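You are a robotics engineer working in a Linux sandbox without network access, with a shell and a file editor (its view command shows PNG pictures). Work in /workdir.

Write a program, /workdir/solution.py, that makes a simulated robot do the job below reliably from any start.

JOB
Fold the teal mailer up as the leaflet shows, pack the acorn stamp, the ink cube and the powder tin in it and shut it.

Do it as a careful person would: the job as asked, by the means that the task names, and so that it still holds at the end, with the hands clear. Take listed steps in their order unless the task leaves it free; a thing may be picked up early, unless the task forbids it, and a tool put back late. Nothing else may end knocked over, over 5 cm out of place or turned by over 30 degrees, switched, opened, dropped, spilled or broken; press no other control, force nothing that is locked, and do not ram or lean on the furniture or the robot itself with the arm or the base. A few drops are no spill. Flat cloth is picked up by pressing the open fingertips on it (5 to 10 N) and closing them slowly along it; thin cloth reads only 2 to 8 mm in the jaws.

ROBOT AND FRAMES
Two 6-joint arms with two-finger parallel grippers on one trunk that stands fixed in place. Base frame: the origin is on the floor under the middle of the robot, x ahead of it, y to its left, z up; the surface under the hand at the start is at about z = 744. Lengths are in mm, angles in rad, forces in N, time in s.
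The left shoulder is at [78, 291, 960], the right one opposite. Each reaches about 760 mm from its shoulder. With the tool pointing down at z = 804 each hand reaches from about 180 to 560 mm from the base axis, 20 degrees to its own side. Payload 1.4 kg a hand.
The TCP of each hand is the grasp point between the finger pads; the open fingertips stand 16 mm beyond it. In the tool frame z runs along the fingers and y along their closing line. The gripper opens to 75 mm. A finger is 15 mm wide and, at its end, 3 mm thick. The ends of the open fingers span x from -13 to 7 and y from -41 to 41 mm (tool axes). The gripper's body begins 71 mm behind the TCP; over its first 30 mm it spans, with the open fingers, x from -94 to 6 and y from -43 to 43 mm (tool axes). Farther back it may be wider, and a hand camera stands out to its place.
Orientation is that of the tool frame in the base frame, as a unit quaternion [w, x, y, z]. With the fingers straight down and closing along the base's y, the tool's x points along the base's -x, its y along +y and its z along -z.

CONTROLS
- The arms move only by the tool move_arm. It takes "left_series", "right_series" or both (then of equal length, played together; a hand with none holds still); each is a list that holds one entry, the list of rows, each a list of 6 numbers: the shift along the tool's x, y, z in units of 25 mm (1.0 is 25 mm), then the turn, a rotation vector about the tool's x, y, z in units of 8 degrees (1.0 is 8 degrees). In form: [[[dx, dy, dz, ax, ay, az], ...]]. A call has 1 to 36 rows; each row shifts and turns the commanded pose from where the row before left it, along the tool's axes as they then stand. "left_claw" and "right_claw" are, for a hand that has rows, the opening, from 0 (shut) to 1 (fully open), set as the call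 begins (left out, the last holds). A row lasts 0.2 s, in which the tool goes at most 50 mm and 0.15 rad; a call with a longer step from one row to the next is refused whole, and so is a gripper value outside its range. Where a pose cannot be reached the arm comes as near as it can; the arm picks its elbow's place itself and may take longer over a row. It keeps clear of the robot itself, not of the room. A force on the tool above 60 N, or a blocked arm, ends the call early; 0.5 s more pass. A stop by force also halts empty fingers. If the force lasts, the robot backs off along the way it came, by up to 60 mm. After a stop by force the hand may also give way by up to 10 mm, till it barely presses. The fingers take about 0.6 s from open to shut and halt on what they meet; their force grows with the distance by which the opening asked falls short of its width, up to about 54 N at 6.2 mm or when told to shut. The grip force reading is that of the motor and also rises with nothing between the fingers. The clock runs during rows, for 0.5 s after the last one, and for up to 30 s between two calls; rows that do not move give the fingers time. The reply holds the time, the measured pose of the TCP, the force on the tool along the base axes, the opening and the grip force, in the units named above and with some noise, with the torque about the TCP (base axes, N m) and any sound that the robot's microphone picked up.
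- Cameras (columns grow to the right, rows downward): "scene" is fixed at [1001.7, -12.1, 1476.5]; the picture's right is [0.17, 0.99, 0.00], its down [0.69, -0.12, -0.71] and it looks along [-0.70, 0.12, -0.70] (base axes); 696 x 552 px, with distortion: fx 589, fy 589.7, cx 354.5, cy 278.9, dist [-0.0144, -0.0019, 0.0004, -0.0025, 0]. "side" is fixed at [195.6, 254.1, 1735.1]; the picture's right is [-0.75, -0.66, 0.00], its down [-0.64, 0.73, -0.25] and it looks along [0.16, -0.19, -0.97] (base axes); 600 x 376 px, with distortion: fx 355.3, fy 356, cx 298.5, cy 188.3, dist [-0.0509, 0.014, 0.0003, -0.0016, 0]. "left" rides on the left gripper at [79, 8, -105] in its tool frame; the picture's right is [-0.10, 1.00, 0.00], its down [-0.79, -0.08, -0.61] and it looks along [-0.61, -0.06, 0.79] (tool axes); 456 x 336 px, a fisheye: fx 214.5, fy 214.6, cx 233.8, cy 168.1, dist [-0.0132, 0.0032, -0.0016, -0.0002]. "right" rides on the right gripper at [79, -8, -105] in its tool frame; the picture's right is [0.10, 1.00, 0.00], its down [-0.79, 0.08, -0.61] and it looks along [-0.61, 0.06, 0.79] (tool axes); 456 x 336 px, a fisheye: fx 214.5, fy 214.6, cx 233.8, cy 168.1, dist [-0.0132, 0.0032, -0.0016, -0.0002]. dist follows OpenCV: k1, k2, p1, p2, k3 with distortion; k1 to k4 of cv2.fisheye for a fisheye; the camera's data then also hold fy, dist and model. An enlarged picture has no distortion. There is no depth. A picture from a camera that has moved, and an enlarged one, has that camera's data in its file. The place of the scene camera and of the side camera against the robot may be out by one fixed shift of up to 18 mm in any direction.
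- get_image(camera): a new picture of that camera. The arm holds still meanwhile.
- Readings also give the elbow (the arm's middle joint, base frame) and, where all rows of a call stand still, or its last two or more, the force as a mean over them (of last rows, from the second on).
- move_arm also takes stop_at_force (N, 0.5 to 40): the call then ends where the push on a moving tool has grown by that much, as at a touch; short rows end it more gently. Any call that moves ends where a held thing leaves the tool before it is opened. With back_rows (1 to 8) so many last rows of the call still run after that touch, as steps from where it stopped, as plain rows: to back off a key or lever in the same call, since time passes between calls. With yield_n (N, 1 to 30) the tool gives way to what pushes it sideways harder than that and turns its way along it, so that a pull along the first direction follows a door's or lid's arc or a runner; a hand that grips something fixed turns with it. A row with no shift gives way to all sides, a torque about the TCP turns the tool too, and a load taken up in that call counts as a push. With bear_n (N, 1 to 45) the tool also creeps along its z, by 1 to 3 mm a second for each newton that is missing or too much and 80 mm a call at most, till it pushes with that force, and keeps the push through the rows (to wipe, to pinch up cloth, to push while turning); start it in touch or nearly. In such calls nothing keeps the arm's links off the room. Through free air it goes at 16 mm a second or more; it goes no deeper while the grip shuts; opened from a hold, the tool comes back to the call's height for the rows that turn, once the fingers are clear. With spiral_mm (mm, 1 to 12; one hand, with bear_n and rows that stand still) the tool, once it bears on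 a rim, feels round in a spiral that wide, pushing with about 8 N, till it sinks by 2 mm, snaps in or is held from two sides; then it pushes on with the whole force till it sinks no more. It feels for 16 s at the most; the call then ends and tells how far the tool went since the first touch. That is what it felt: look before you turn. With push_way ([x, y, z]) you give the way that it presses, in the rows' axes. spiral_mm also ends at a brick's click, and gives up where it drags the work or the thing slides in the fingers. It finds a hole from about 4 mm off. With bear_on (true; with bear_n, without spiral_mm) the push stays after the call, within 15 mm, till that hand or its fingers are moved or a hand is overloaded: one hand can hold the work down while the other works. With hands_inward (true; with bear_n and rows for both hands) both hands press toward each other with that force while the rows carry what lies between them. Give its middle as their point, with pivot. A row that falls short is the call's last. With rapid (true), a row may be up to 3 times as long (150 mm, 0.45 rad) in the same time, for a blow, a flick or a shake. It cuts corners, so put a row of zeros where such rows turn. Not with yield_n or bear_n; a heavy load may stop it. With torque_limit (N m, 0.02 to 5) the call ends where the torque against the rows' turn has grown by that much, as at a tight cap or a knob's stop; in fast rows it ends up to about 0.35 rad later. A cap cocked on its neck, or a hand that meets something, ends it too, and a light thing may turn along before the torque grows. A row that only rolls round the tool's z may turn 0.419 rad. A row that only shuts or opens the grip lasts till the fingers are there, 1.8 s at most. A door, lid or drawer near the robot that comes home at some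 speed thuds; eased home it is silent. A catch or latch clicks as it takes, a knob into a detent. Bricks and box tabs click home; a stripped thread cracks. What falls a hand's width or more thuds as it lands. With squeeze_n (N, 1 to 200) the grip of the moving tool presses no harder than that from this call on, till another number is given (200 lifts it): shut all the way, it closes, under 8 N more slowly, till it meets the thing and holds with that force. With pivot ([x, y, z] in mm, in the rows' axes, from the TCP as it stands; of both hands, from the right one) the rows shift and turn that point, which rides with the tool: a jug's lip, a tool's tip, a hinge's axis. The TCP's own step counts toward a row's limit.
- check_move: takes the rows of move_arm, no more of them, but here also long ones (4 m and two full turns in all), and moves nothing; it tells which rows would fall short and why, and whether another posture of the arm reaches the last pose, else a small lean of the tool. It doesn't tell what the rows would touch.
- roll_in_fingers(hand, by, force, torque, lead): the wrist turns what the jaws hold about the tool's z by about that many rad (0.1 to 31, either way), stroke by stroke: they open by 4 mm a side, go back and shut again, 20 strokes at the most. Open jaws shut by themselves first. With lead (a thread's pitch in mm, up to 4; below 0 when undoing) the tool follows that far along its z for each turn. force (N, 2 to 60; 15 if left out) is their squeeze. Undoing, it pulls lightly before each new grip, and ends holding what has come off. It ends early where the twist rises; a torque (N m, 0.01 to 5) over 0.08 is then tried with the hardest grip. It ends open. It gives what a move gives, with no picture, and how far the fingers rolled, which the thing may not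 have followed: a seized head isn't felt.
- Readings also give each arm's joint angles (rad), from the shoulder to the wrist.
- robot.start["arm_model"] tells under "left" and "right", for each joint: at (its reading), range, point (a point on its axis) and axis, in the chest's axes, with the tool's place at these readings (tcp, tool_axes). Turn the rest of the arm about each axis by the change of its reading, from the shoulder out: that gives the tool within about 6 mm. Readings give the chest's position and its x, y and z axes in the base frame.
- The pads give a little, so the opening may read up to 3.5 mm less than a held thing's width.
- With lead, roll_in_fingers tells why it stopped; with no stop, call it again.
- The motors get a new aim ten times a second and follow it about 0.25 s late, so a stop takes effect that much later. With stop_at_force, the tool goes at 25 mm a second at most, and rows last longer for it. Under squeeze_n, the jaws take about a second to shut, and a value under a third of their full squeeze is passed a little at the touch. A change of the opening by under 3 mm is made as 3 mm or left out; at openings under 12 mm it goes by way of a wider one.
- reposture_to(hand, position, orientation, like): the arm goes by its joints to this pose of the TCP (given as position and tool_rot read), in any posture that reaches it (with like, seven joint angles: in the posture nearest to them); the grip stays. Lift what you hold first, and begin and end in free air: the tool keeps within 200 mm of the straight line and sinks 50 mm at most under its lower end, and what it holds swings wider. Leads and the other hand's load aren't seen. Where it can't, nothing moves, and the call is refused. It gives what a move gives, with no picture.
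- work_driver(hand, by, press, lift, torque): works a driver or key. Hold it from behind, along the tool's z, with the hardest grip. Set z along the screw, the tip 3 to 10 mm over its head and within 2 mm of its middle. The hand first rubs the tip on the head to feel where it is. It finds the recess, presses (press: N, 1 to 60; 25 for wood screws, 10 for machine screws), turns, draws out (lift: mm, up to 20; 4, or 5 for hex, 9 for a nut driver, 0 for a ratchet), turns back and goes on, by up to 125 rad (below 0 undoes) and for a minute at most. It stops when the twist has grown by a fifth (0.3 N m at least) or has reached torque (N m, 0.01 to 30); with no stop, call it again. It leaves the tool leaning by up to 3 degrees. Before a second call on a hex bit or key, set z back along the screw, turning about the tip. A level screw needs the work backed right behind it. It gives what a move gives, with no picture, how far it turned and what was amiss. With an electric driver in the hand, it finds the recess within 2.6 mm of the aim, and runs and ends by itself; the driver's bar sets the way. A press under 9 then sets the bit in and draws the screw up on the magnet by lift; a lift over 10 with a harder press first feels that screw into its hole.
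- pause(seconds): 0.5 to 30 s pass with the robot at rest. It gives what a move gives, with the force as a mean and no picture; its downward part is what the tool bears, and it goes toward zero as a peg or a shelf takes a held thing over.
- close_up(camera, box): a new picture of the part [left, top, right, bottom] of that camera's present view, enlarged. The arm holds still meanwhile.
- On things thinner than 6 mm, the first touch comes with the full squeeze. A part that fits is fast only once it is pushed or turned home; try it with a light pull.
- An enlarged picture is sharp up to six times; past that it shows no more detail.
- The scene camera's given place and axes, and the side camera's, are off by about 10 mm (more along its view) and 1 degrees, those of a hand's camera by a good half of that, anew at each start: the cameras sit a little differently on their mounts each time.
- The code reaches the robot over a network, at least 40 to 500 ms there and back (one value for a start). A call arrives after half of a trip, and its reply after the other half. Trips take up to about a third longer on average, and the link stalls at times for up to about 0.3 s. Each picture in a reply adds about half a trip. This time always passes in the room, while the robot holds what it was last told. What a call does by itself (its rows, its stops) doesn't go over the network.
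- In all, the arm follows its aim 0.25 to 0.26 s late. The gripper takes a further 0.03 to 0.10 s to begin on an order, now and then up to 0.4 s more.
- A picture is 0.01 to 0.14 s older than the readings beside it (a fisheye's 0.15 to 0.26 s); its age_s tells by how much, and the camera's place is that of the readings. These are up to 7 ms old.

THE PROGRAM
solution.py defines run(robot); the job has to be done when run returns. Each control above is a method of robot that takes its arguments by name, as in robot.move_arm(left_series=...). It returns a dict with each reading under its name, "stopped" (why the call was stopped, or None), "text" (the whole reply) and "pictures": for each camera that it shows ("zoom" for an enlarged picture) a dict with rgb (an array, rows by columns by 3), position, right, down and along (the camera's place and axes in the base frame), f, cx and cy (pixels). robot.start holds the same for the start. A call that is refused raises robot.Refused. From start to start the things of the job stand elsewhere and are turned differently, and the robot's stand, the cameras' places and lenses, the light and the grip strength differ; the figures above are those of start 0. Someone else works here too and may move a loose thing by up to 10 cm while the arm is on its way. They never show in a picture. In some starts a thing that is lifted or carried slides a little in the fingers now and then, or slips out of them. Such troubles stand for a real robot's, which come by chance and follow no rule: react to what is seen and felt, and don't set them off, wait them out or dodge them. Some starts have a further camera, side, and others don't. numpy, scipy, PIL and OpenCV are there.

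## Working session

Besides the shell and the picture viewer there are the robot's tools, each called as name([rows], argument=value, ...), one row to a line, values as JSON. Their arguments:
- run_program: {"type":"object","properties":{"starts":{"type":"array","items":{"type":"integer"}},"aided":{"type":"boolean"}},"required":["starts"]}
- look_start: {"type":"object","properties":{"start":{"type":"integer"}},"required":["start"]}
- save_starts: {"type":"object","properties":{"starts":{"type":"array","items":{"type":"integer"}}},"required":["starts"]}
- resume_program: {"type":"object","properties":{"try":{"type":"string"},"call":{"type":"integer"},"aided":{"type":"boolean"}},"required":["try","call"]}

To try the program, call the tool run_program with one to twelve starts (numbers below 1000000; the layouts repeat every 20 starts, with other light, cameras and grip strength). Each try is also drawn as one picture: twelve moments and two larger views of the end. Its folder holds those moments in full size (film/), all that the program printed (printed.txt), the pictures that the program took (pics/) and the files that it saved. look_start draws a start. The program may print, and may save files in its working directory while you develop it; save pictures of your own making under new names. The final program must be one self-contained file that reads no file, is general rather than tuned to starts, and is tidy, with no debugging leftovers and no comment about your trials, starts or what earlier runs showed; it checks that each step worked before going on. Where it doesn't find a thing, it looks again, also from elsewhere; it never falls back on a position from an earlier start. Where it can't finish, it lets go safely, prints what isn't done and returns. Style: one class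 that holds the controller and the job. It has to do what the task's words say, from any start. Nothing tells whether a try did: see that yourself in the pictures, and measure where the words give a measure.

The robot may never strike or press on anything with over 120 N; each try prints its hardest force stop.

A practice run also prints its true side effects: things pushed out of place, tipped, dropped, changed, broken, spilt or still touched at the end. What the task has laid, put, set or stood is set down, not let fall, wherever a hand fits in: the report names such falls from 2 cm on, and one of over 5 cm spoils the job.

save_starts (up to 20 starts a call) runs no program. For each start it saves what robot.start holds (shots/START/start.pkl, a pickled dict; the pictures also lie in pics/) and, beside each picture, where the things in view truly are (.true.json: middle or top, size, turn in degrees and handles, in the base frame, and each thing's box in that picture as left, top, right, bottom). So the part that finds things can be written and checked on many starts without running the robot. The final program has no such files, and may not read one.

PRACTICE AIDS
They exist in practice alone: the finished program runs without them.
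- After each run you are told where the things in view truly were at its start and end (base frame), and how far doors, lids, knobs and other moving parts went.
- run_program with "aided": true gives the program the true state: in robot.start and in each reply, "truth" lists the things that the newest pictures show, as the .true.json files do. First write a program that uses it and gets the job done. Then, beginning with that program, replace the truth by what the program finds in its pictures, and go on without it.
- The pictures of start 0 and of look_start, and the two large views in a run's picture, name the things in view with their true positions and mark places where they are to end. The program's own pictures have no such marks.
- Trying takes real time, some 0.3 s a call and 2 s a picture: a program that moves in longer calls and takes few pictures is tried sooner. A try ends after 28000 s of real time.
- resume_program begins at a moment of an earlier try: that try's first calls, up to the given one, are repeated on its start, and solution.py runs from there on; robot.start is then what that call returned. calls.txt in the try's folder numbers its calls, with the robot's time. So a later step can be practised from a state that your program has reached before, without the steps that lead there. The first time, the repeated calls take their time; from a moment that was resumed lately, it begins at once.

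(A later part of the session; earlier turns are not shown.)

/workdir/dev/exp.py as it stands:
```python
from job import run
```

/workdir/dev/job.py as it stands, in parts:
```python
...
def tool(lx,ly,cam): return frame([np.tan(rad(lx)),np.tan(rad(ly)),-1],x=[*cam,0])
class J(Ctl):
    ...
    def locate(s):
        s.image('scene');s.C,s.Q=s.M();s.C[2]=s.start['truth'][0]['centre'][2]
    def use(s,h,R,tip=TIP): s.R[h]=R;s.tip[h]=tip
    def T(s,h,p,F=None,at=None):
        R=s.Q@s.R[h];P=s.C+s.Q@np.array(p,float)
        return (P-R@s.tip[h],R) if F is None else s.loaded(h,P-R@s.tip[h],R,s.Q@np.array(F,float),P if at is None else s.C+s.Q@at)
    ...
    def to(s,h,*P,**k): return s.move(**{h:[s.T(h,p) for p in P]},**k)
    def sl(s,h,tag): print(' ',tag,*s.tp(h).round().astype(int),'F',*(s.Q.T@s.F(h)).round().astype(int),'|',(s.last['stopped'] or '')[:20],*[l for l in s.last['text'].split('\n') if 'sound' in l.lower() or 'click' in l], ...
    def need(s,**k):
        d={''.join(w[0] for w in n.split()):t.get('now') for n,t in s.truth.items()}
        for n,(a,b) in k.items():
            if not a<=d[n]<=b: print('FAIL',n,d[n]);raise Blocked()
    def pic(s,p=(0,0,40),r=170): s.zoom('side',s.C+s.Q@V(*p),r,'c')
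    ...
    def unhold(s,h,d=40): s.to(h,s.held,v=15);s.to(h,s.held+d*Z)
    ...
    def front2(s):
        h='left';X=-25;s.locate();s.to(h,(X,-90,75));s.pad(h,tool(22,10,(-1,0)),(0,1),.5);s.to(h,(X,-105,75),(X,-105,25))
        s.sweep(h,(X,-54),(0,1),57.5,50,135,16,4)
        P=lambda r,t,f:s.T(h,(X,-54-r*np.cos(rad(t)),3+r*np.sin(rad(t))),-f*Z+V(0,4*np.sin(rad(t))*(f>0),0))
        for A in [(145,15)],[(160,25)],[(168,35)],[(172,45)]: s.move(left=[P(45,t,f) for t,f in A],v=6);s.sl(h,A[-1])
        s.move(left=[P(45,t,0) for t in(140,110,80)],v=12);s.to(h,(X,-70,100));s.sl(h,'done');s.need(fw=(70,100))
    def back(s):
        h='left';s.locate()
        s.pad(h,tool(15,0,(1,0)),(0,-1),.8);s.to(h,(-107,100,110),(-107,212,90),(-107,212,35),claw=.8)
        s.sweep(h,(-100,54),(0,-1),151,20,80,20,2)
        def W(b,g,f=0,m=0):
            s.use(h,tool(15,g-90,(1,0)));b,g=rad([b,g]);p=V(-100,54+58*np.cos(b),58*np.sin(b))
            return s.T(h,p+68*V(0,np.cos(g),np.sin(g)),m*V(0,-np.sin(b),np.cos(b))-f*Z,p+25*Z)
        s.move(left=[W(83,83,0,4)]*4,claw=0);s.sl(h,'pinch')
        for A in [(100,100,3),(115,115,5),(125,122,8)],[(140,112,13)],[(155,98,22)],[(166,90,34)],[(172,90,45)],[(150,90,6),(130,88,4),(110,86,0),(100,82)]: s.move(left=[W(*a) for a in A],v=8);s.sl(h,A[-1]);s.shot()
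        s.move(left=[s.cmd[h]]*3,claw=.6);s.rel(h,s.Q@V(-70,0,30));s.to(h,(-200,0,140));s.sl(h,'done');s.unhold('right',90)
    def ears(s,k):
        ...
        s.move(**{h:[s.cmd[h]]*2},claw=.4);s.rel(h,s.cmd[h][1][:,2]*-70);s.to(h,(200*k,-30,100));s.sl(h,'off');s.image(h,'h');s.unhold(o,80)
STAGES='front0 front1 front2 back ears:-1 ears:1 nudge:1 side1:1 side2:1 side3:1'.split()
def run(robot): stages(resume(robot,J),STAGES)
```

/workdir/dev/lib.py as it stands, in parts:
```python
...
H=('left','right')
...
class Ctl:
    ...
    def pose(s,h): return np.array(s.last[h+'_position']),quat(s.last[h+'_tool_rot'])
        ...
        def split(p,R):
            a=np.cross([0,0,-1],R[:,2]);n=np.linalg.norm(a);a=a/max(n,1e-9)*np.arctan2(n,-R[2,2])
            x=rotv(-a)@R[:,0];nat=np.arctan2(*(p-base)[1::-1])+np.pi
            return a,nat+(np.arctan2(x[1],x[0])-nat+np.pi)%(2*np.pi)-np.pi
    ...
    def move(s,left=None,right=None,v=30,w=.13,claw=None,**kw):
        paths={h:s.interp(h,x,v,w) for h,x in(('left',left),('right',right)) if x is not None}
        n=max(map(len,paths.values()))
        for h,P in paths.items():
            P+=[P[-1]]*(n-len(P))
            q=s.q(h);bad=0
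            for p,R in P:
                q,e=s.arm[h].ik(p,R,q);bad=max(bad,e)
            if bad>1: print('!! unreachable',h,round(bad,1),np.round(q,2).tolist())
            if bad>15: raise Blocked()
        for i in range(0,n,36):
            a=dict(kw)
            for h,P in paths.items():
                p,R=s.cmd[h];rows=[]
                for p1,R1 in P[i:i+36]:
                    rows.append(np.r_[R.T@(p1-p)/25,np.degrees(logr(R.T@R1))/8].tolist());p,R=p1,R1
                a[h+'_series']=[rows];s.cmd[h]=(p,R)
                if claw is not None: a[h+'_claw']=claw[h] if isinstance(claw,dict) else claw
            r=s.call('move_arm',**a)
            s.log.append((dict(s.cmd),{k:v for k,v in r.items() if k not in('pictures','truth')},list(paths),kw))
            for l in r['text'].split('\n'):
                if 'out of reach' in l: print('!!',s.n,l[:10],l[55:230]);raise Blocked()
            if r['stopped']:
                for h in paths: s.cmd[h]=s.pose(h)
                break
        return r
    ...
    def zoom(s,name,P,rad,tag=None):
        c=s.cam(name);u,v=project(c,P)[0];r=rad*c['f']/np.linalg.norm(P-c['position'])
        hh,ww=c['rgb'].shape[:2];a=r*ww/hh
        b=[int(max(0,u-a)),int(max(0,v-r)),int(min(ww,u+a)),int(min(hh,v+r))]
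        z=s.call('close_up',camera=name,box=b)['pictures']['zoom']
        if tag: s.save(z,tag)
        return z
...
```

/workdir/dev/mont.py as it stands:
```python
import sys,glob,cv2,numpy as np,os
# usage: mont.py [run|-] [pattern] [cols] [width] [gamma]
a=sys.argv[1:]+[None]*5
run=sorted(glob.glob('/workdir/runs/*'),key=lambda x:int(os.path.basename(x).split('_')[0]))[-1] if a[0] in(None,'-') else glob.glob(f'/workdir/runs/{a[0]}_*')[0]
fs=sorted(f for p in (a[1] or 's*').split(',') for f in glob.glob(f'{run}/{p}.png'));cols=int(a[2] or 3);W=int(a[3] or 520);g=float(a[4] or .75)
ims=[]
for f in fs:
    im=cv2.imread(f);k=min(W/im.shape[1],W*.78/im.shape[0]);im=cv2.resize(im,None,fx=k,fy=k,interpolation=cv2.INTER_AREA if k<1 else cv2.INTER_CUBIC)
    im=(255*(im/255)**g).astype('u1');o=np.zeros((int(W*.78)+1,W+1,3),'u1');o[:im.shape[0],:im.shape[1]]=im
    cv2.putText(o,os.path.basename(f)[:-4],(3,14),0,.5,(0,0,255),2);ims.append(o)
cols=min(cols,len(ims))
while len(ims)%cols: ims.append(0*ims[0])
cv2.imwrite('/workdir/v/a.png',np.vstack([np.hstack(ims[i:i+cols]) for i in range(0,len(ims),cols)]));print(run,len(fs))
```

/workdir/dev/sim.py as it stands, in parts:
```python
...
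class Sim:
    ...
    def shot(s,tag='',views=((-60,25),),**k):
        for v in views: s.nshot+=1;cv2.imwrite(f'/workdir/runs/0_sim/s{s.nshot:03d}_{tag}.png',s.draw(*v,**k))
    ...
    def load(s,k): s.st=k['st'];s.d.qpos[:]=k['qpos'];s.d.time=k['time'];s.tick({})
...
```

```bash
cd /workdir && python - <<'E'
s=open('dev/job.py').read()
s=s.replace("[(100,100,3),(115,115,5),(125,122,8)],[(140,112,13)],[(155,98,22)],[(166,90,34)],[(172,90,45)],[(150,90,6),(130,88,4),(110,86,0),(100,82)]","[(100,98,0,4),(115,110,0,5),(130,115,0,7)],[(145,108,3,9)],[(158,98,12,9)],[(168,90,26,9)],[(172,90,38,9)],[(150,90,0,6),(130,85,0,4),(110,80,0,2),(100,78)]")
open('dev/job.py','w').write(s)
E
dev/s -f back;python dev/mont.py 0 's001*,s002*' 2 500 1
```

```text
== back
  80 -102 87 130 F -3 5 2 | bw=73 l=7 llw=2 {Rpad+/row:35 Rpad-/row:5 Lpad+/llw:1 Lpad-/llw:3}
  pinch -101 66 126 F -2 3 2 | bw=79 l=3 llw=-2 X=374 yaw=-82 {Lpad-/llw:41 Lpad+/llw:38}
  (130, 115, 0, 7) -96 -14 111 F -8 -3 16 | bw=122 l=-7
  (145, 108, 3, 9) -96 -24 97 F 0 7 13 | bw=146 l=-40 lbe=-2 rbe=-2 Y=122 {lbe/low:7 rbe/row:7}
  (158, 98, 12, 9) -98 -20 85 F 4 4 14 | bw=160 l=-64 llw=-4 lbe=-14 rbe=-14 X=371 {lbe/low:30 rbe/row:30 Lfin-/llw:2}
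  (168, 90, 26, 9) -100 -15 69 F 11 1 12 | bw=175 l=-88 lbe=-32 rbe=-32 {Lfin+/llw:18 Lfin-/llw:20}
  (172, 90, 38, 9) -101 -15 66 F 10 1 27 | bw=179 l=-91 lbe=-35 rbe=-35 {floor/l:5 lbe/llw:4}
  (100, 78) -105 48 125 F -3 -2 2 | bw=100 l=-24 lbe=-15 rbe=-15 Z=739
  done -199 -1 140 F 1 3 0 | fw=90 bw=89 l=-39 llw=1 Z=737
== ears:-1
  hold 33 -6 5 F -3 3 28 | rwt=0 X=373 Y=125 {Rpad-/floor:23 Rpad+/floor:5}
  ear -62 -43 20 F -5 4 -1 | fw=81 lfe=170 {Lpad-/lfe:3 Lpad+/lfe:3}
  off -150 0 89 F 0 0 -2 | lfe=86
  ear -64 48 23 F -6 -3 4 | bw=77 lbe=164 {Lfin+/lbe:1 Lpad+/lbe:4 Lpad-/lbe:3 lbe/low:2}
  off -150 1 89 F 1 1 -2 | bw=79 lbe=84
 l=-41 X=371 Y=121
== ears:1
  hold -35 -8 5 F 3 3 27 | {Lpad+/floor:40 Lpad-/floor:10}
  ear 63 -43 20 F 3 4 0 | rfe=168 {Rfin+/rfe:1 Rpad+/rfe:3 Rpad-/rfe:3}
  off 149 0 89 F -1 0 -1 | rfe=85
  ear 65 49 23 F 6 -3 3 | bw=74 rbe=164 {Rpad-/rbe:4 Rpad+/rbe:3}
  off 150 1 89 F 0 2 -1 | bw=78 rbe=83
== nudge:1
  nudge 75 -63 43 F 0 -6 2 | fw=94 {Rpad+/fw:3 Lfin-/fw:2}
  nudge 79 60 29 F 1 7 0 | bw=95 {Rpad+/bw:3 Rpad-/bw:2 lbe/low:1 rbe/row:1}
 bw=89
== side1:1
  push -0.8 216 -4 -1 F 9 -1 1 | fw=92 {Rpad-/table:4 Rpad-/riw:6}
  up 214 -4 20 F 9 1 0 | row=5 rwt=5 riw=5
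  up 188 -4 50 F 6 -1 3 | row=0 rwt=14 riw=47
  off 195 -4 62 F -1 1 -1 | rwt=2 riw=18
  62 180 -7 35 F 5 0 0 | row=3 rwt=12 riw=45 {Rpad-/riw:2}
  pinch 173 -6 41 F 1 1 0 | row=8 {Rpad-/riw:24 Rpad+/riw:26 Rfin-/riwtab:3 Rfin+/riwtab:7}
  (3, 112, -8) 141 -5 44 F 10 0 2 | rwt=65 riw=41
  (80, 112, 0) 95 -6 94 F 4 0 -4 | fw=90 bw=86 rfe=88 rbe=87 row=75 rwt=24 riw=14 Y=123 {rfe/row:0 rbe/row:0}
  (40, 90) 140 -6 79 F -3 4 -1 | rbe=85 row=42 rwt=29 riw=20
  off 140 -17 117 F 1 1 -1 | lfe=84 row=35
== side2:1
  (135, 55, 10, 4, 3) 131 -7 58 F 5 -1 5 | lbe=82 rwt=56 riw=38 {Rfin+/riwtab:1 Rpad-/riw:6}
  (128, 40, 10, 4, 6) 132 -7 41 F 7 0 8 | row=23 rwt=84 riw=45 {Rpad+/riw:2 rbe/riw:1 rbe/riwtab:1}
  (130, 25, 10, 5, 8) 134 -7 24 F 5 1 7 | rbe=87 row=7 rwt=105 {rfe/riwtab:0}
  (132, 16, 10, 7, 9) 134 -7 15 F 6 1 7 | rbe=89 row=0 rwt=115
  (160, 75, 10) 159 -7 75 F -2 1 -1 | rbe=84 row=32 rwt=59 riw=22
  92 99 -10 44 F 6 -1 2 | rbe=89 row=89 {Rpad+/row:1 Rpad-/row:4 rbe/row:0 rfe/row:0}
  35 136 -9 23 F -1 -1 1 | l=-43 rbe=84 row=43
== side3:1
  56.2 150 -11 29 F 3 -1 2 | fw=88 row=54 rwt=65 riw=24 {Rpad+/riw:2}
  56.2 129 -11 29 F 3 -1 2 | rbe=86 row=71 rwt=68 {rbe/row:0}
  54.0 114 -9 37 F 2 0 -1 | rwt=70 riw=26 {rfe/row:0}
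  52.7 105 -9 38 F 5 -1 2 | row=78 {Rpad-/row:4}
  48.8 100 -9 36 F 4 -2 3 | rbe=89 row=86 rwt=79 riw=30
  42.0 98 -8 31 F 4 -2 4 | row=88 rwt=91 riw=35
  31.7 97 -7 25 F 4 -2 7 | rwt=102 riw=44 {rfe/riw:2 rbe/riw:3 rbe/rwt:2 rfe/rwt:0}
  22.1 97 -7 25 F 6 -5 18 | rfe=90 row=90 riw=56 {Rpad+/riw:12 floor/riwtab:4 Rfin-/row:3}
  17.6 95 -7 25 F 3 -4 21 | rwt=88 riw=77 {Rpad-/row:30 Rfin-/row:18 Rpad+/riw:51}
  7.9 97 -7 24 F 3 -4 21 | rwt=72 riw=108 {Rfin+/riw:17 rfe/riw:2 rbe/riw:2}
  off 200 -30 100 F -3 1 0 | rwt=86 riw=93
 fw=88 bw=85 l=-43 lfe=84 lbe=82 rfe=90 rbe=89 row=89 rwt=87 riw=92 X=369 Y=124 Z=737 yaw=-81
clock 257.9 real 23
/workdir/runs/0_sim 2
```

View /workdir/v/a.png

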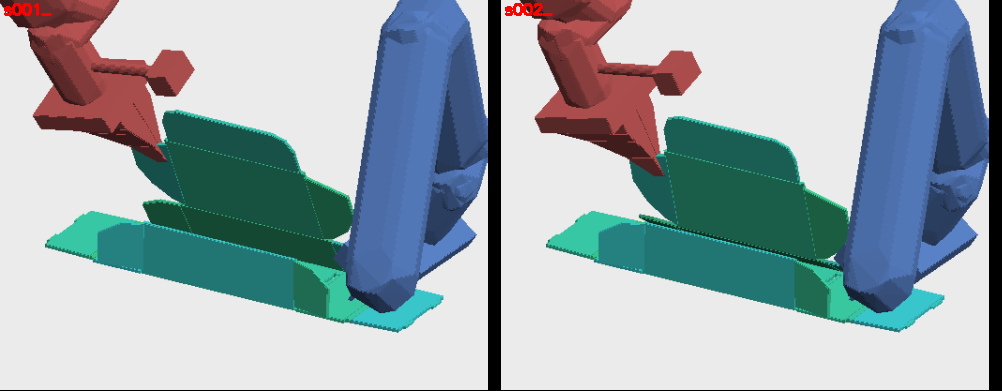

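```bash
cd /workdir && python - <<'E'
s=open('dev/job.py').read()
s=s.replace("s.sl(h,'done');s.unhold('right',90)","s.sl(h,'done');s.pic();s.need(bw=(75,100));s.unhold('right',90)")
s=s.replace("s.sl(h,A[-1]);s.shot()","s.sl(h,A[-1])")
open('dev/job.py','w').write(s)
E
cat solution.py
```

```text
import sys
sys.path.insert(0,'/workdir/dev')
from exp import run
```

run_program(starts=[14], aided=true)

```text
start 14: the program ran to its end; ended at 171 s after 84 calls; force stops 2, the hardest at 67 N; side effects: so mailer is still touched; picture: runs/043_start14/film.png
truly, at the start (base frame, mm): teal mailer middle [374.0, 121.0, 737.0], turned -84.0 degrees; acorn stamp middle [485.0, -214.0, 753.0], turned 34.0 degrees; teal mailer inside top [378.0, 121.0, 738.0], turned -84.0 degrees; ink cube middle [522.0, -275.0, 751.0], turned 20.0 degrees; powder tin middle [549.0, -341.0, 752.0], turned 38.0 degrees; teal mailer front wall middle [292.0, 112.0, 737.0], turned to 0.0 degrees (shut 90.0, open 0.0); teal mailer right front ear middle [305.0, -3.0, 737.0], turned to -0.0 degrees (shut 90.0, open 0.0); teal mailer right outer wall middle [387.0, -3.0, 737.0], turned to -0.0 degrees (shut 90.0, open 0.0); teal mailer back wall middle [457.0, 130.0, 737.0], turned to -0.0 degrees (shut 90.0, open 0.0); teal mailer right wall top middle [390.0, -36.0, 737.0], turned to 0.0 degrees (shut 90.0, open 0.0); teal mailer left front ear middle [280.0, 228.0, 737.0], turned to -0.0 degrees (shut 90.0, open 0.0); teal mailer left outer wall middle [361.0, 245.0, 737.0], turned to -0.0 degrees (shut 90.0, open 0.0); teal mailer right back ear middle [467.0, 14.0, 737.0], turned to 0.0 degrees (shut 90.0, open 0.0); teal mailer right inner wall middle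 [394.0, -67.0, 737.0], turned to 0.0 degrees (shut 90.0, open 0.0); teal mailer left wall top middle [357.0, 277.0, 737.0], turned to 0.0 degrees (shut 90.0, open 0.0); teal mailer left back ear middle [443.0, 245.0, 737.0], turned to 0.0 degrees (shut 90.0, open 0.0)
truly, at the end (base frame, mm): teal mailer middle [394.0, 88.0, 737.0], turned -106.0 degrees; acorn stamp middle [485.0, -214.0, 753.0], turned 34.0 degrees; teal mailer inside top [398.0, 87.0, 738.0], turned -106.0 degrees; ink cube middle [522.0, -275.0, 751.0], turned 20.0 degrees; powder tin middle [549.0, -341.0, 752.0], turned 38.0 degrees; teal mailer front wall middle [338.0, 104.0, 765.0], turned to 81.2 degrees (shut 90.0, open 0.0); teal mailer left front ear middle [356.0, 215.0, 762.0], turned to -37.2 degrees (shut 90.0, open 0.0); teal mailer left outer wall middle [429.0, 208.0, 737.0], turned to 0.4 degrees (shut 90.0, open 0.0); teal mailer right lid wing middle [460.0, -42.0, 832.0], turned to 0.1 degrees (shut 90.0, open 0.0); teal mailer back wall middle [450.0, 71.0, 766.0], turned to 81.5 degrees (shut 90.0, open 0.0); teal mailer left wall top middle [438.0, 239.0, 737.0], turned to 0.0 degrees (shut 90.0, open 0.0); teal mailer left back ear middle [495.0, 173.0, 762.0], turned to -41.1 degrees (shut 90.0, open 0.0); teal mailer left inner wall middle [447.0, 269.0, 737.0], turned to -0.0 degrees (shut 90.0, open 0.0); teal mailer right back ear middle [433.0, -39.0, 762.0], turned to -41.0 degrees (shut 90.0, open 0.0); teal mailer lid middle [490.0, 60.0, 831.0], turned to -36.8 degrees (shut 90.0, open 0.0); teal mailer left lid wing middle [519.0, 161.0, 832.0], turned to 1.3 degrees (shut 90.0, open 0.0)
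truly, parts that move: teal mailer front wall turns from 90 (shut) to 0 (open) degrees: 0 at the start, 0 to 164.6 on the way, 81.2 at the end; teal mailer right front ear turns from 90 (shut) to 0 (open) degrees: -0 at the start, -78.8 to -0 on the way, -37.3 at the end; teal mailer right outer wall turns from 90 (shut) to 0 (open) degrees: -0 at the start, -3.5 to 4.6 on the way, 0 at the end; teal mailer back wall turns from 90 (shut) to 0 (open) degrees: -0 at the start, -0 to 87.4 on the way, 81.5 at the end; teal mailer right wall top turns from 90 (shut) to 0 (open) degrees: 0 at the start, 0 to 2.8 on the way, 1 at the end; teal mailer left front ear turns from 90 (shut) to 0 (open) degrees: -0 at the start, -78.8 to -0 on the way, -37.2 at the end; teal mailer left outer wall turns from 90 (shut) to 0 (open) degrees: -0 at the start, -0 to 3.9 on the way, 0.4 at the end; teal mailer right back ear turns from 90 (shut) to 0 (open) degrees: 0 at the start, -78.8 to 0.3 on the way, -41 at the end
== front0 from call 1
  hold 38 77 -8 F 1 -2 30 |  X=374 Y=121 Z=737 yaw=-84 
  push -0.6 -44 -108 0 F 3 -6 3 |  
  up -45 -97 56 F -1 -6 -2 |  fw=6 row=3 bw=17 low=2 X=377 Z=753 tilt=17 
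  up -47 -36 136 F -1 -7 3 |  fw=8 bw=52 X=395 Y=124 Z=780 tilt=52 
  off -47 -45 146 F 1 0 -1 |  fw=0 bw=16 X=376 Y=122 Z=752 tilt=16 
 row=3 bw=16 low=3 X=376 Y=122 Z=752 yaw=-84 tilt=16 
== front1 from call 14
  14 -46 -121 43 F 0 0 2 |  
  56 -45 -26 114 F 0 -2 -4 |  fw=7 row=5 bw=52 X=395 Y=124 Z=780 tilt=52 
  pinch -45 -16 120 F 3 0 0 |  fw=9 bw=55 X=398 Z=783 tilt=56 
  half -45 -43 84 F 0 -2 2 |  fw=49 row=3 bw=30 X=381 Y=122 Z=764 tilt=31 
  flat -43 -51 31 F 3 2 0 |  fw=90 row=1 bw=23 low=1 X=377 Z=739 yaw=-82 tilt=1 
  hold 141 -7 -9 F -3 2 38 |  rwt=2 X=379 Y=124 
 fw=56 bw=23 rwt=2 X=379 Y=124 Z=737 yaw=-83 
== front2 from call 30
  135 -24 -28 30 F 1 -4 3 |  fw=131 
  (145, 15) -25 -26 26 F 2 -2 12 |  fw=139 rfe=-5 lfe=-5 
  (160, 25) -28 -28 15 F 1 -3 30 |  fw=149 rfe=-27 lfe=-27 
  (168, 35) -29 -27 6 F 1 -2 37 |  fw=163 rfe=-76 lfe=-76 
  (172, 45) -30 -28 3 F 1 0 56 |  fw=165 rfe=-79 lfe=-79 
  done -26 -71 99 F 0 0 -1 |  fw=91 rfe=-40 lfe=-40 
 fw=91 rfe=-40 bw=23 rwt=2 lfe=-40 X=379 Y=124 Z=737 yaw=-83 
== back from call 41
  80 -101 83 128 F 0 5 1 |  bw=19 llw=4 l=9 
  pinch -101 65 126 F -2 1 1 |  llw=2 l=0 
  (130, 115, 0, 7) -101 -22 102 F -10 -2 14 |  rbe=-3 lbe=-2 l=-23 
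  (145, 108, 3, 9) -103 -25 93 F -1 -2 21 |  rbe=-16 lbe=-16 l=-36 
  (158, 98, 12, 9) -104 -19 86 F -1 -2 34 |  rbe=-44 lbe=-44 l=-56 
  (168, 90, 26, 9) -106 -12 76 F -1 -3 48 |  rbe=-79 lbe=-79 
  (172, 90, 38, 9) -101 -6 83 F -9 -3 24 | stopped in row 3 (le l=-74 
  (100, 78) -102 43 116 F -4 -4 6 |  rbe=-42 lbe=-42 l=-45 
  done -203 -5 133 F -1 4 0 |  bw=87 l=-38 
 fw=91 rfe=-40 bw=87 lfe=-40 rbe=-42 lbe=-42 llw=2 l=-36 X=379 Y=124 Z=737 yaw=-83 
== ears:-1 from call 58
  hold 45 -56 44 F -1 3 1 |  fw=80 
  ear -66 -59 10 F -1 2 -2 |  rfe=-35 bw=81 lfe=-31 X=396 Y=91 yaw=-107 
  off -156 -7 79 F -1 2 -2 |  
  ear -66 42 12 F -1 -1 1 |  rfe=-37 lfe=-37 Y=88 
  off -155 -6 79 F -1 2 -2 |  fw=77 X=394 
 fw=77 rfe=-37 bw=81 lfe=-37 rbe=-41 lbe=-41 l=-37 X=394 Y=88 Z=738 yaw=-106 
== ears:1 from call 76
  hold -36 -20 4 F -6 -4 22 | stopped in row 4 (le fw=81 
!! unreachable right 19.7 [0.72, 0.48, 2.65, -0.52, 1.26, 2.06]
== end at call 84
```

```bash
cd /workdir && python - <<'E'
s=open('dev/job.py').read()
s=s.replace("[(168,90,26,9)],[(172,90,38,9)],","[(166,90,22,9)],")
s=s.replace("[(168,35)],[(172,45)]","[(168,35)],[(169,37)]")
open('dev/job.py','w').write(s)
s=open('dev/lib.py').read()
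s=s.replace("                for h in paths: s.cmd[h]=s.pose(h)\n","                print('  STOP',r['stopped'][:90])\n                for h in H if 'force' in r['stopped'] else paths: s.cmd[h]=s.pose(h)\n")
open('dev/lib.py','w').write(s)
E
grep -i "stopped" runs/043_start14/calls.txt | cut -c1-250 | head; python - <<'E'
import pickle,sys
sys.path.insert(0,'/workdir/dev')
log,arm=pickle.load(open('/workdir/runs/043_start14/log.pkl','rb'))
for c,r,h,k in log:
    if r['stopped']: print(r['stopped'])
E
```

```text
stopped in row 3 (left hand): the force on the tool passed its limit at 63 N (the readings are from after the stop); the commanded pose is now the measured one
stopped in row 4 (left hand): the force on the tool passed its limit at 67 N (the readings are from after the stop); the commanded pose is now the measured one
```

resume_program(try="043_start14", call=30, aided=true)

```text
start 14: the program ran to its end; ended at 283 s after 118 calls; force stops 1, the hardest at 64 N; side effects: none; picture: runs/044_start14/film.png
truly, at the start (base frame, mm): teal mailer middle [374.0, 121.0, 737.0], turned -84.0 degrees; acorn stamp middle [485.0, -214.0, 753.0], turned 34.0 degrees; teal mailer inside top [378.0, 121.0, 738.0], turned -84.0 degrees; ink cube middle [522.0, -275.0, 751.0], turned 20.0 degrees; powder tin middle [549.0, -341.0, 752.0], turned 38.0 degrees; teal mailer front wall middle [292.0, 112.0, 737.0], turned to 0.0 degrees (shut 90.0, open 0.0); teal mailer right front ear middle [305.0, -3.0, 737.0], turned to -0.0 degrees (shut 90.0, open 0.0); teal mailer right outer wall middle [387.0, -3.0, 737.0], turned to -0.0 degrees (shut 90.0, open 0.0); teal mailer back wall middle [457.0, 130.0, 737.0], turned to -0.0 degrees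 (shut 90.0, open 0.0); teal mailer right wall top middle [390.0, -36.0, 737.0], turned to 0.0 degrees (shut 90.0, open 0.0); teal mailer left front ear middle [280.0, 228.0, 737.0], turned to -0.0 degrees (shut 90.0, open 0.0); teal mailer left outer wall middle [361.0, 245.0, 737.0], turned to -0.0 degrees (shut 90.0, open 0.0); teal mailer right back ear middle [467.0, 14.0, 737.0], turned to 0.0 degrees (shut 90.0, open 0.0); teal mailer right inner wall middle [394.0, -67.0, 737.0], turned to 0.0 degrees (shut 90.0, open 0.0); teal mailer left wall top middle [357.0, 277.0, 737.0], turned to 0.0 degrees (shut 90.0, open 0.0); teal mailer left back ear middle [443.0, 245.0, 737.0], turned to 0.0 degrees (shut 90.0, open 0.0)
truly, at the end (base frame, mm): teal mailer middle [380.0, 123.0, 737.0], turned -83.0 degrees; acorn stamp middle [485.0, -214.0, 753.0], turned 34.0 degrees; teal mailer inside top [384.0, 123.0, 738.0], turned -83.0 degrees; ink cube middle [522.0, -275.0, 751.0], turned 20.0 degrees; powder tin middle [549.0, -341.0, 752.0], turned 38.0 degrees; teal mailer lid middle [473.0, 134.0, 836.0], turned to -31.3 degrees (shut 90.0, open 0.0); teal mailer left lid wing middle [460.0, 238.0, 836.0], turned to 1.4 degrees (shut 90.0, open 0.0); teal mailer back wall middle [437.0, 129.0, 766.0], turned to 83.1 degrees (shut 90.0, open 0.0); teal mailer right wall top middle [391.0, 30.0, 796.0], turned to 69.8 degrees (shut 90.0, open 0.0); teal mailer front wall middle [326.0, 116.0, 766.0], turned to 89.8 degrees (shut 90.0, open 0.0); teal mailer left back ear middle [403.0, 220.0, 767.0], turned to 85.9 degrees (shut 90.0, open 0.0); teal mailer tuck flap middle [521.0, 139.0, 897.0], turned to -0.0 degrees (shut 90.0, open 0.0); teal mailer right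 front ear middle [361.0, 27.0, 765.0], turned to 89.5 degrees (shut 90.0, open 0.0); teal mailer right outer wall middle [391.0, 27.0, 766.0], turned to 89.6 degrees (shut 90.0, open 0.0); teal mailer right inner wall middle [390.0, 36.0, 769.0], turned to 106.1 degrees (shut 90.0, open 0.0); teal mailer right back ear middle [424.0, 35.0, 767.0], turned to 89.4 degrees (shut 90.0, open 0.0)
truly, parts that move: teal mailer front wall turns from 90 (shut) to 0 (open) degrees: 0 at the start, 0 to 163.3 on the way, 89.8 at the end; teal mailer right front ear turns from 90 (shut) to 0 (open) degrees: -0 at the start, -78.8 to 172 on the way, 89.5 at the end; teal mailer right outer wall turns from 90 (shut) to 0 (open) degrees: -0 at the start, -3.5 to 91.5 on the way, 89.6 at the end; teal mailer back wall turns from 90 (shut) to 0 (open) degrees: -0 at the start, -0 to 93.6 on the way, 83.1 at the end; teal mailer right wall top turns from 90 (shut) to 0 (open) degrees: 0 at the start, 0 to 146.1 on the way, 69.8 at the end; teal mailer left front ear turns from 90 (shut) to 0 (open) degrees: -0 at the start, -78.8 to 60.4 on the way, 26.2 at the end; teal mailer left outer wall turns from 90 (shut) to 0 (open) degrees: -0 at the start, -0.2 to 3.9 on the way, 0.1 at the end; teal mailer right back ear turns from 90 (shut) to 0 (open) degrees: 0 at the start, -78.8 to 159.1 on the way, 89.4 at the end
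s limit at 64 N (the readings
  hold -41 -18 -3 F -2 -3 40 |  
  ear 60 -41 22 F 1 5 1 |  rfe=172 
  off 152 1 88 F 0 -1 0 |  rfe=89 
  ear 58 47 26 F 2 -3 1 |  bw=67 rbe=159 
  off 151 2 89 F 0 4 -1 |  rbe=82 
 fw=88 rfe=89 bw=67 lfe=26 rbe=82 lbe=86 l=-30 X=380 Y=122 Z=737 yaw=-83 
== nudge:1 from call 91
  nudge 77 -63 42 F 1 -6 0 |  fw=92 
  nudge 79 59 28 F 0 8 1 |  fw=90 bw=92 
 fw=90 rfe=89 bw=86 lfe=26 rbe=82 lbe=86 l=-31 X=380 Y=122 Z=737 yaw=-83 
== side1:1 from call 99
  push -1.3 209 -3 0 F 8 -2 3 |  
  up 207 -3 21 F 7 -1 0 |  row=4 rwt=7 riw=7 
  up 182 -3 49 F 4 0 0 |  row=0 rwt=46 riw=14 
  off 197 -4 61 F 1 -4 0 |  rwt=18 riw=0 
  20 227 -8 14 F 0 0 1 |  
  62 176 -7 36 F 4 -3 0 |  row=8 rwt=38 riw=8 
  pinch 167 -6 43 F -2 4 0 |  row=13 rwt=40 riw=11 
  (3, 112, -8) 135 -8 44 F 11 -8 1 |  rwt=95 riw=6 
  (80, 112, 0) 88 -7 92 F 6 -6 -9 |  row=86 bw=84 rwt=27 rbe=89 riw=-1 
  (40, 90) 134 -7 78 F -5 6 -3 |  row=47 rwt=41 rbe=82 riw=1 
  off 141 -19 116 F -1 1 0 |  row=40 
 fw=90 rfe=89 row=40 bw=84 rwt=41 lfe=26 rbe=82 lbe=86 l=-31 X=380 Y=122 Z=737 yaw=-83 
== side2:1 from call 117
  low 192 -8 61 F 1 -2 0 |  
  (135, 55, 10, 4, 3) 128 -8 57 F 5 -3 3 |  row=49 rwt=67 riw=2 
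  (128, 40, 10, 4, 6) 134 -9 39 F 7 1 6 |  row=31 rwt=116 
  (130, 25, 10, 5, 8) 141 -9 20 F 6 2 4 |  row=10 rwt=130 
  (132, 16, 10, 7, 9) 137 -11 12 F 7 1 3 |  row=0 rwt=146 rbe=86 riw=4 
  (160, 75, 10) 161 -8 75 F -3 3 -1 |  row=26 rwt=75 rbe=82 riw=2 
  92 97 -9 46 F 3 -3 1 |  row=88 bw=82 rbe=89 
  35 137 -8 24 F 1 0 0 |  row=42 rbe=82 
 fw=90 rfe=89 row=42 bw=82 rwt=75 lfe=26 rbe=82 lbe=86 l=-31 X=380 Y=122 Z=737 yaw=-83 
== side3:1 from call 128
  55.9 152 -11 29 F 0 1 0 |  row=50 rwt=85 
  55.9 130 -11 29 F 1 -2 2 |  row=66 rwt=92 rbe=84 
  52.8 114 -10 36 F 0 2 -2 |  row=68 rwt=95 riw=2 
  53.0 102 -10 39 F 2 3 0 |  row=76 rbe=95 
  49.2 94 -10 40 F 5 -4 7 |  rfe=93 row=90 bw=86 rwt=87 rbe=127 riw=10 
  42.2 93 -11 41 F 9 -6 25 |  rfe=130 row=92 rwt=57 rbe=124 riw=53 
  33.4 94 -12 37 F 9 -8 33 |  rfe=116 bw=83 rwt=20 rbe=108 riw=102 
  STOP stopped in row 2 (right hand): the held thing left the tool; the commanded pose is now the
  20.3 95 -10 14 F -1 0 0 | stopped in row 2 (ri rfe=89 row=89 rwt=78 rbe=89 riw=90 
  16.0 93 -10 13 F -1 1 6 |  rfe=91 rwt=72 riw=100 
  8.7 95 -9 13 F -1 2 6 |  rwt=69 riw=111 
  off 202 -31 100 F -2 3 0 |  riw=106 
 fw=90 rfe=90 row=90 bw=83 rwt=70 lfe=26 rbe=89 riw=106 lbe=86 l=-31 X=380 Y=123 Z=737 yaw=-83 
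== end at call 148
```

```bash
cd /workdir && head -32 runs/044_start14/printed.txt | cut -c1-150; python - <<'E'
import pickle,sys
sys.path.insert(0,'/workdir/dev')
log,arm=pickle.load(open('/workdir/runs/044_start14/log.pkl','rb'))
ks=set()
for c,r,h,k in log:
    ks|=set(r)
    for l in r['text'].split('\n'):
        if 'lick' in l or 'ound' in l: print(r['clock'],l)
print(ks)
print(log[-6][1]['text'])
E
python dev/mont.py 044 's*' 3 500
```

```text
== front2 from call 30
  135 -24 -30 31 F 0 -6 5 |  fw=129 
  (145, 15) -25 -26 26 F 3 -2 11 |  fw=139 rfe=-5 lfe=-5 
  (160, 25) -28 -28 15 F 0 -5 33 |  fw=149 rfe=-27 lfe=-27 
  (168, 35) -30 -27 6 F 1 -3 37 |  fw=163 rfe=-77 lfe=-77 
  (169, 37) -30 -27 5 F 1 -1 40 |  rfe=-79 lfe=-79 
  done -26 -70 99 F 0 0 -2 |  fw=89 rfe=-39 lfe=-39 
 fw=89 rfe=-39 bw=23 rwt=2 lfe=-39 X=379 Y=124 Z=737 yaw=-83 
== back from call 41
  80 -102 84 128 F -2 5 1 |  bw=19 llw=4 l=9 
  pinch -101 66 127 F -2 0 3 |  llw=2 l=1 
  (130, 115, 0, 7) -101 -23 102 F -10 0 12 |  rbe=-3 lbe=-3 l=-24 
  (145, 108, 3, 9) -104 -26 94 F 0 -1 21 |  rbe=-16 lbe=-16 l=-36 
  (158, 98, 12, 9) -104 -20 86 F -2 -3 34 |  rbe=-47 lbe=-47 l=-56 
  (166, 90, 22, 9) -107 -11 78 F 0 0 40 |  rbe=-79 lbe=-79 
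  (100, 78) -103 55 124 F -1 -4 0 |  rbe=-40 lbe=-40 l=-27 
  done -201 1 140 F -1 3 -1 |  bw=86 l=-29 
 fw=89 rfe=-39 bw=86 lfe=-39 rbe=-40 lbe=-40 llw=2 l=-30 X=379 Y=124 Z=737 yaw=-83 
== ears:-1 from call 57
  hold 43 -15 -6 F -10 7 27 |  fw=93 
  ear -96 -53 4 F -28 1 8 |  lfe=58 
  off -152 0 88 F 0 -1 -2 |  lfe=60 
  ear -60 46 24 F -1 -4 2 |  bw=81 lbe=167 
  off -152 1 89 F 0 1 -1 |  lbe=86 
 fw=89 rfe=-39 bw=81 lfe=26 rbe=-40 lbe=86 l=-30 X=379 Y=123 Z=737 yaw=-83 
== ears:1 from call 75
  STOP stopped in row 1 (left hand): the force on the tool passed its limit at 64 N (the readings
  hold -41 -18 -3 F -2 -3 40 |  
  ear 60 -41 22 F 1 5 1 |  rfe=172 
  off 152 1 88 F 0 -1 0 |  rfe=89 
  ear 58 47 26 F 2 -3 1 |  bw=67 rbe=159 
  off 151 2 89 F 0 4 -1 |  rbe=82 
{'right_finger_force', 'chest axes', 'stopped', 'stopped in row 2 (right hand)', 'right_finger_gap', 'left_finger_force', 'right_tool_rot', 'right_joint angles', 'text', 'right_position', 'left_finger_gap', 'left_joint angles', 'left_elbow', 'left_position', 'stopped in row 1 (left hand)', 'right_force', 'chest position', "right joints allow a turn about the tool's z of", 'right_elbow', "left joints allow a turn about the tool's z of", 'left_force', 'left_mean force', 'clock', 'left_ft_torque', 'left_tool_rot', 'right_ft_torque', 'right_mean force', 'stops so far'}
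clock: 273.8
left_position: [365.3, 163.6, 756.8]
left_tool_rot: [0.315, 0.654, 0.683, -0.088]
left_force: [-1.8, 2.5, 19.6]
left_ft_torque: [0.51, 0.92, -0.13]
left_finger_gap: 0.4
left_finger_force: 2.2
left_joint angles: [0.326, 0.393, 0.0, 2.555, -0.342, 1.155, -1.087]
left_elbow: [175.0, 261.0, 1204.0]
right_position: [375.6, 30.7, 765.0]
right_tool_rot: [0.191, -0.06, 0.98, 0.016]
right_force: [1.7, 1.4, 5.9]
right_ft_torque: [-0.07, 0.3, -0.02]
right_finger_gap: 8.7
right_finger_force: 29.5
right_joint angles: [0.838, 0.791, 0.0, 1.607, 0.442, 1.815, 0.679]
right_elbow: [198.9, -145.9, 1146.1]
right joints allow a turn about the tool's z of: [1.396, -2.793]
chest position: [-0.2, -0.1, 960.1]
chest axes: [[1.0, 0.0, 0.0003], [0.0, 1.0, 0.0001], [-0.0003, -0.0001, 1.0]]
stops so far: 1, the hardest at 64 N
/workdir/runs/044_start14 5
```

View /workdir/v/a.png

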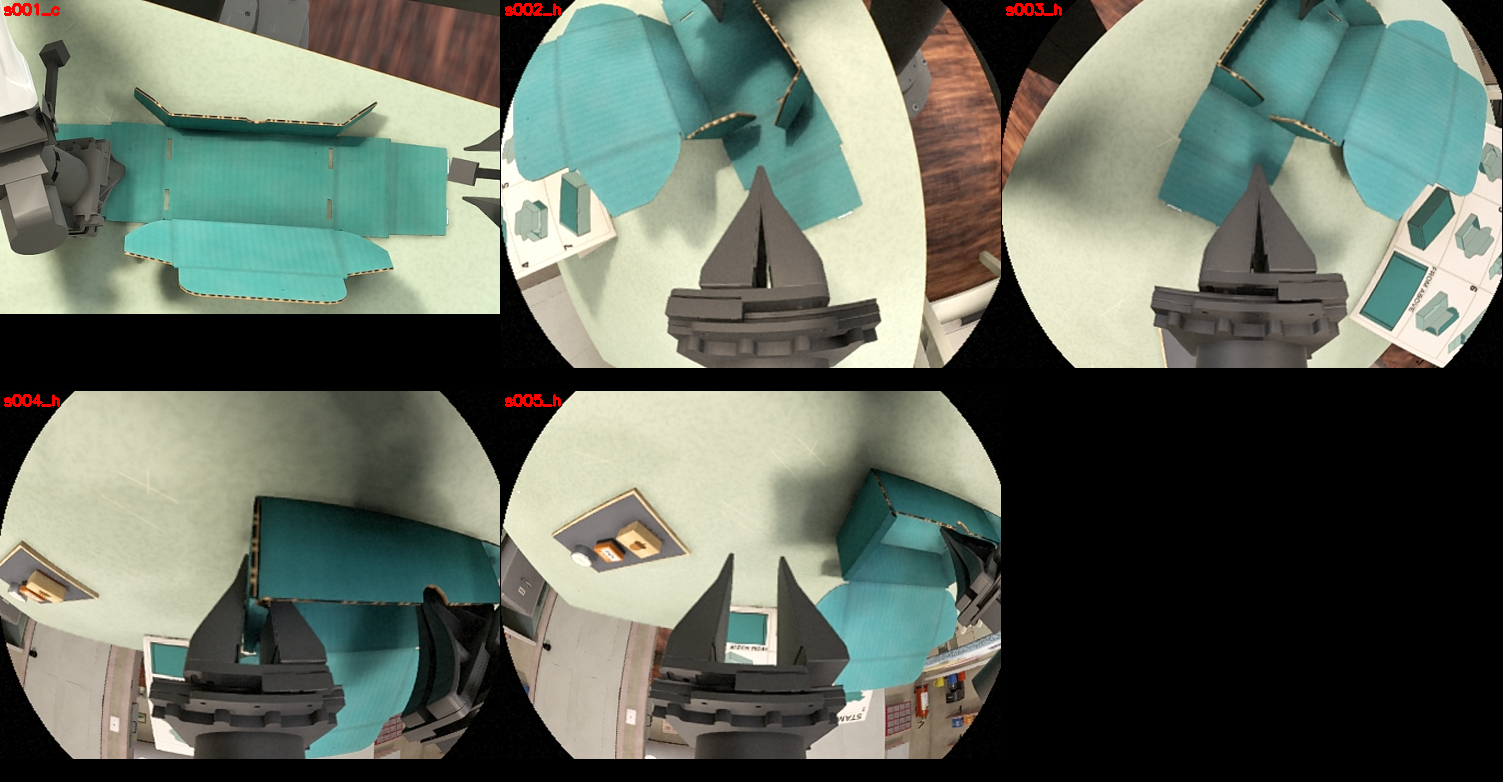

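```bash
cd /workdir && python - <<'E'
s=open('dev/job.py').read()
s=s.replace("STAGES=","""    def seat(s,k):
        h,o=H[::-1] if k>0 else H
        s.locate();s.use(h,tool(0,0,(-k,-.45)));s.to(h,(150*k,0,100),(90*k,0,85),(90*k,0,62),claw=0)
        for f in 5,10,20,30,40,0: s.move(**{h:[s.T(h,(90*k,0,60),-f*Z)]},v=6);s.sl(h,f)
        s.to(h,(90*k,0,85),(170*k,0,100));s.sl(h,'off');s.zoom(h,s.C+s.Q@V(90*k,0,40),70,'z')
STAGES=""").replace("side3:1'","side3:1 seat:1'")
open('dev/job.py','w').write(s)
E
```

```text
(no output)
```

resume_program(try="044_start14", call=148, aided=true)

```text
start 14: the program ran to its end; ended at 298 s after 11 calls; force stops 1, the hardest at 64 N; side effects: none; picture: runs/045_start14/film.png
truly, at the start (base frame, mm): teal mailer middle [374.0, 121.0, 737.0], turned -84.0 degrees; acorn stamp middle [485.0, -214.0, 753.0], turned 34.0 degrees; teal mailer inside top [378.0, 121.0, 738.0], turned -84.0 degrees; ink cube middle [522.0, -275.0, 751.0], turned 20.0 degrees; powder tin middle [549.0, -341.0, 752.0], turned 38.0 degrees; teal mailer front wall middle [292.0, 112.0, 737.0], turned to 0.0 degrees (shut 90.0, open 0.0); teal mailer right front ear middle [305.0, -3.0, 737.0], turned to -0.0 degrees (shut 90.0, open 0.0); teal mailer right outer wall middle [387.0, -3.0, 737.0], turned to -0.0 degrees (shut 90.0, open 0.0); teal mailer back wall middle [457.0, 130.0, 737.0], turned to -0.0 degrees (shut 90.0, open 0.0); teal mailer right wall top middle [390.0, -36.0, 737.0], turned to 0.0 degrees (shut 90.0, open 0.0); teal mailer left front ear middle [280.0, 228.0, 737.0], turned to -0.0 degrees (shut 90.0, open 0.0); teal mailer left outer wall middle [361.0, 245.0, 737.0], turned to -0.0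 degrees (shut 90.0, open 0.0); teal mailer right back ear middle [467.0, 14.0, 737.0], turned to 0.0 degrees (shut 90.0, open 0.0); teal mailer right inner wall middle [394.0, -67.0, 737.0], turned to 0.0 degrees (shut 90.0, open 0.0); teal mailer left wall top middle [357.0, 277.0, 737.0], turned to 0.0 degrees (shut 90.0, open 0.0); teal mailer left back ear middle [443.0, 245.0, 737.0], turned to 0.0 degrees (shut 90.0, open 0.0)
truly, at the end (base frame, mm): teal mailer middle [380.0, 123.0, 737.0], turned -83.0 degrees; acorn stamp middle [485.0, -214.0, 753.0], turned 34.0 degrees; teal mailer inside top [384.0, 123.0, 738.0], turned -83.0 degrees; ink cube middle [522.0, -275.0, 751.0], turned 20.0 degrees; powder tin middle [549.0, -341.0, 752.0], turned 38.0 degrees; teal mailer lid middle [473.0, 134.0, 836.0], turned to -31.3 degrees (shut 90.0, open 0.0); teal mailer right wall top middle [391.0, 30.0, 796.0], turned to 70.1 degrees (shut 90.0, open 0.0); teal mailer right outer wall middle [391.0, 27.0, 766.0], turned to 89.6 degrees (shut 90.0, open 0.0); teal mailer right lid wing middle [485.0, 29.0, 836.0], turned to 0.1 degrees (shut 90.0, open 0.0); teal mailer right inner wall middle [390.0, 36.0, 769.0], turned to 105.8 degrees (shut 90.0, open 0.0); teal mailer right back ear middle [424.0, 35.0, 767.0], turned to 89.4 degrees (shut 90.0, open 0.0); teal mailer right front ear middle [361.0, 27.0, 765.0], turned to 89.5 degrees (shut 90.0, open 0.0); teal mailer left lid wing middle [460.0, 238.0, 836.0], turned to 1.4 degrees (shut 90.0, open 0.0); teal mailer back wall middle [437.0, 129.0, 766.0], turned to 83.1 degrees (shut 90.0, open 0.0); teal mailer front wall middle [326.0, 116.0, 766.0], turned to 89.8 degrees (shut 90.0, open 0.0);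 teal mailer left back ear middle [403.0, 220.0, 767.0], turned to 85.9 degrees (shut 90.0, open 0.0)
truly, parts that move: teal mailer front wall turns from 90 (shut) to 0 (open) degrees: 0 at the start, 0 to 163.3 on the way, 89.8 at the end; teal mailer right front ear turns from 90 (shut) to 0 (open) degrees: -0 at the start, -78.8 to 172 on the way, 89.5 at the end; teal mailer right outer wall turns from 90 (shut) to 0 (open) degrees: -0 at the start, -0.1 to 91.5 on the way, 89.6 at the end; teal mailer back wall turns from 90 (shut) to 0 (open) degrees: -0 at the start, -0 to 93.6 on the way, 83.1 at the end; teal mailer right wall top turns from 90 (shut) to 0 (open) degrees: 0 at the start, 0 to 146.1 on the way, 70.1 at the end; teal mailer left front ear turns from 90 (shut) to 0 (open) degrees: -0 at the start, -78.8 to 60.4 on the way, 26.2 at the end; teal mailer left outer wall turns from 90 (shut) to 0 (open) degrees: -0 at the start, -0.2 to 0.6 on the way, 0.1 at the end; teal mailer right back ear turns from 90 (shut) to 0 (open) degrees: 0 at the start, -78.8 to 159.1 on the way, 89.4 at the end
== seat:1 from call 148
  5 92 -1 62 F 0 4 13 |  
  10 93 -2 61 F 3 -1 16 |  
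  20 94 -4 58 F 1 2 26 |  
  30 96 -5 53 F 1 -1 30 |  
  40 97 -6 51 F 0 1 42 |  
  0 91 -1 64 F 2 2 6 |  
  off 170 0 100 F -2 3 0 |  
 fw=90 rfe=90 row=90 bw=83 rwt=70 lfe=26 rbe=89 riw=106 lbe=86 l=-31 X=380 Y=123 Z=737 yaw=-83 
== end at call 159
```

```bash
cd /workdir && python - <<'E'
s=open('dev/job.py').read()
s=s.replace("""        s.locate();s.use(h,tool(0,0,(-k,-.45)));s.to(h,(150*k,0,100)""","""        s.use(h,tool(-68*k,0,(0,-1)));s.to(h,(190*k,80,60),(150*k,88,28),(78*k,88,28),claw=0);s.to(h,(78*k,40,28),v=12);s.sl(h,'nudge')
        s.to(h,(78*k,80,28),(150*k,85,28),(190*k,60,80));s.sl(h,'off')
        s.locate();s.use(h,tool(0,0,(-k,-.45)));s.to(h,(150*k,0,100)""")
s=s.replace("for f in 5,10,20,30,40,0:","for f in 0,5,15,30,0:")
s=s.replace("s.zoom(h,s.C+s.Q@V(90*k,0,40),70,'z')\n","""s.zoom(h,s.C+s.Q@V(90*k,0,40),70,'z')
        s.use(h,tool(0,10,(0,-1)));s.to(h,(130*k,0,100),(92*k,0,80),(92*k,0,8),claw=.35)
        for c in .18,.13,0,.35: s.move(**{h:[s.cmd[h]]*3},claw=c);s.sl(h,s.last[h+'_finger_gap'])
        s.to(h,(92*k,0,80),(170*k,0,100));s.use(o,tool(25*k,0,(k,-.45)));s.to(o,(-30*k,0,100));s.zoom(o,s.C+s.Q@V(90*k,0,20),60,'z')
""")
open('dev/job.py','w').write(s)
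E
```

```text
(no output)
```

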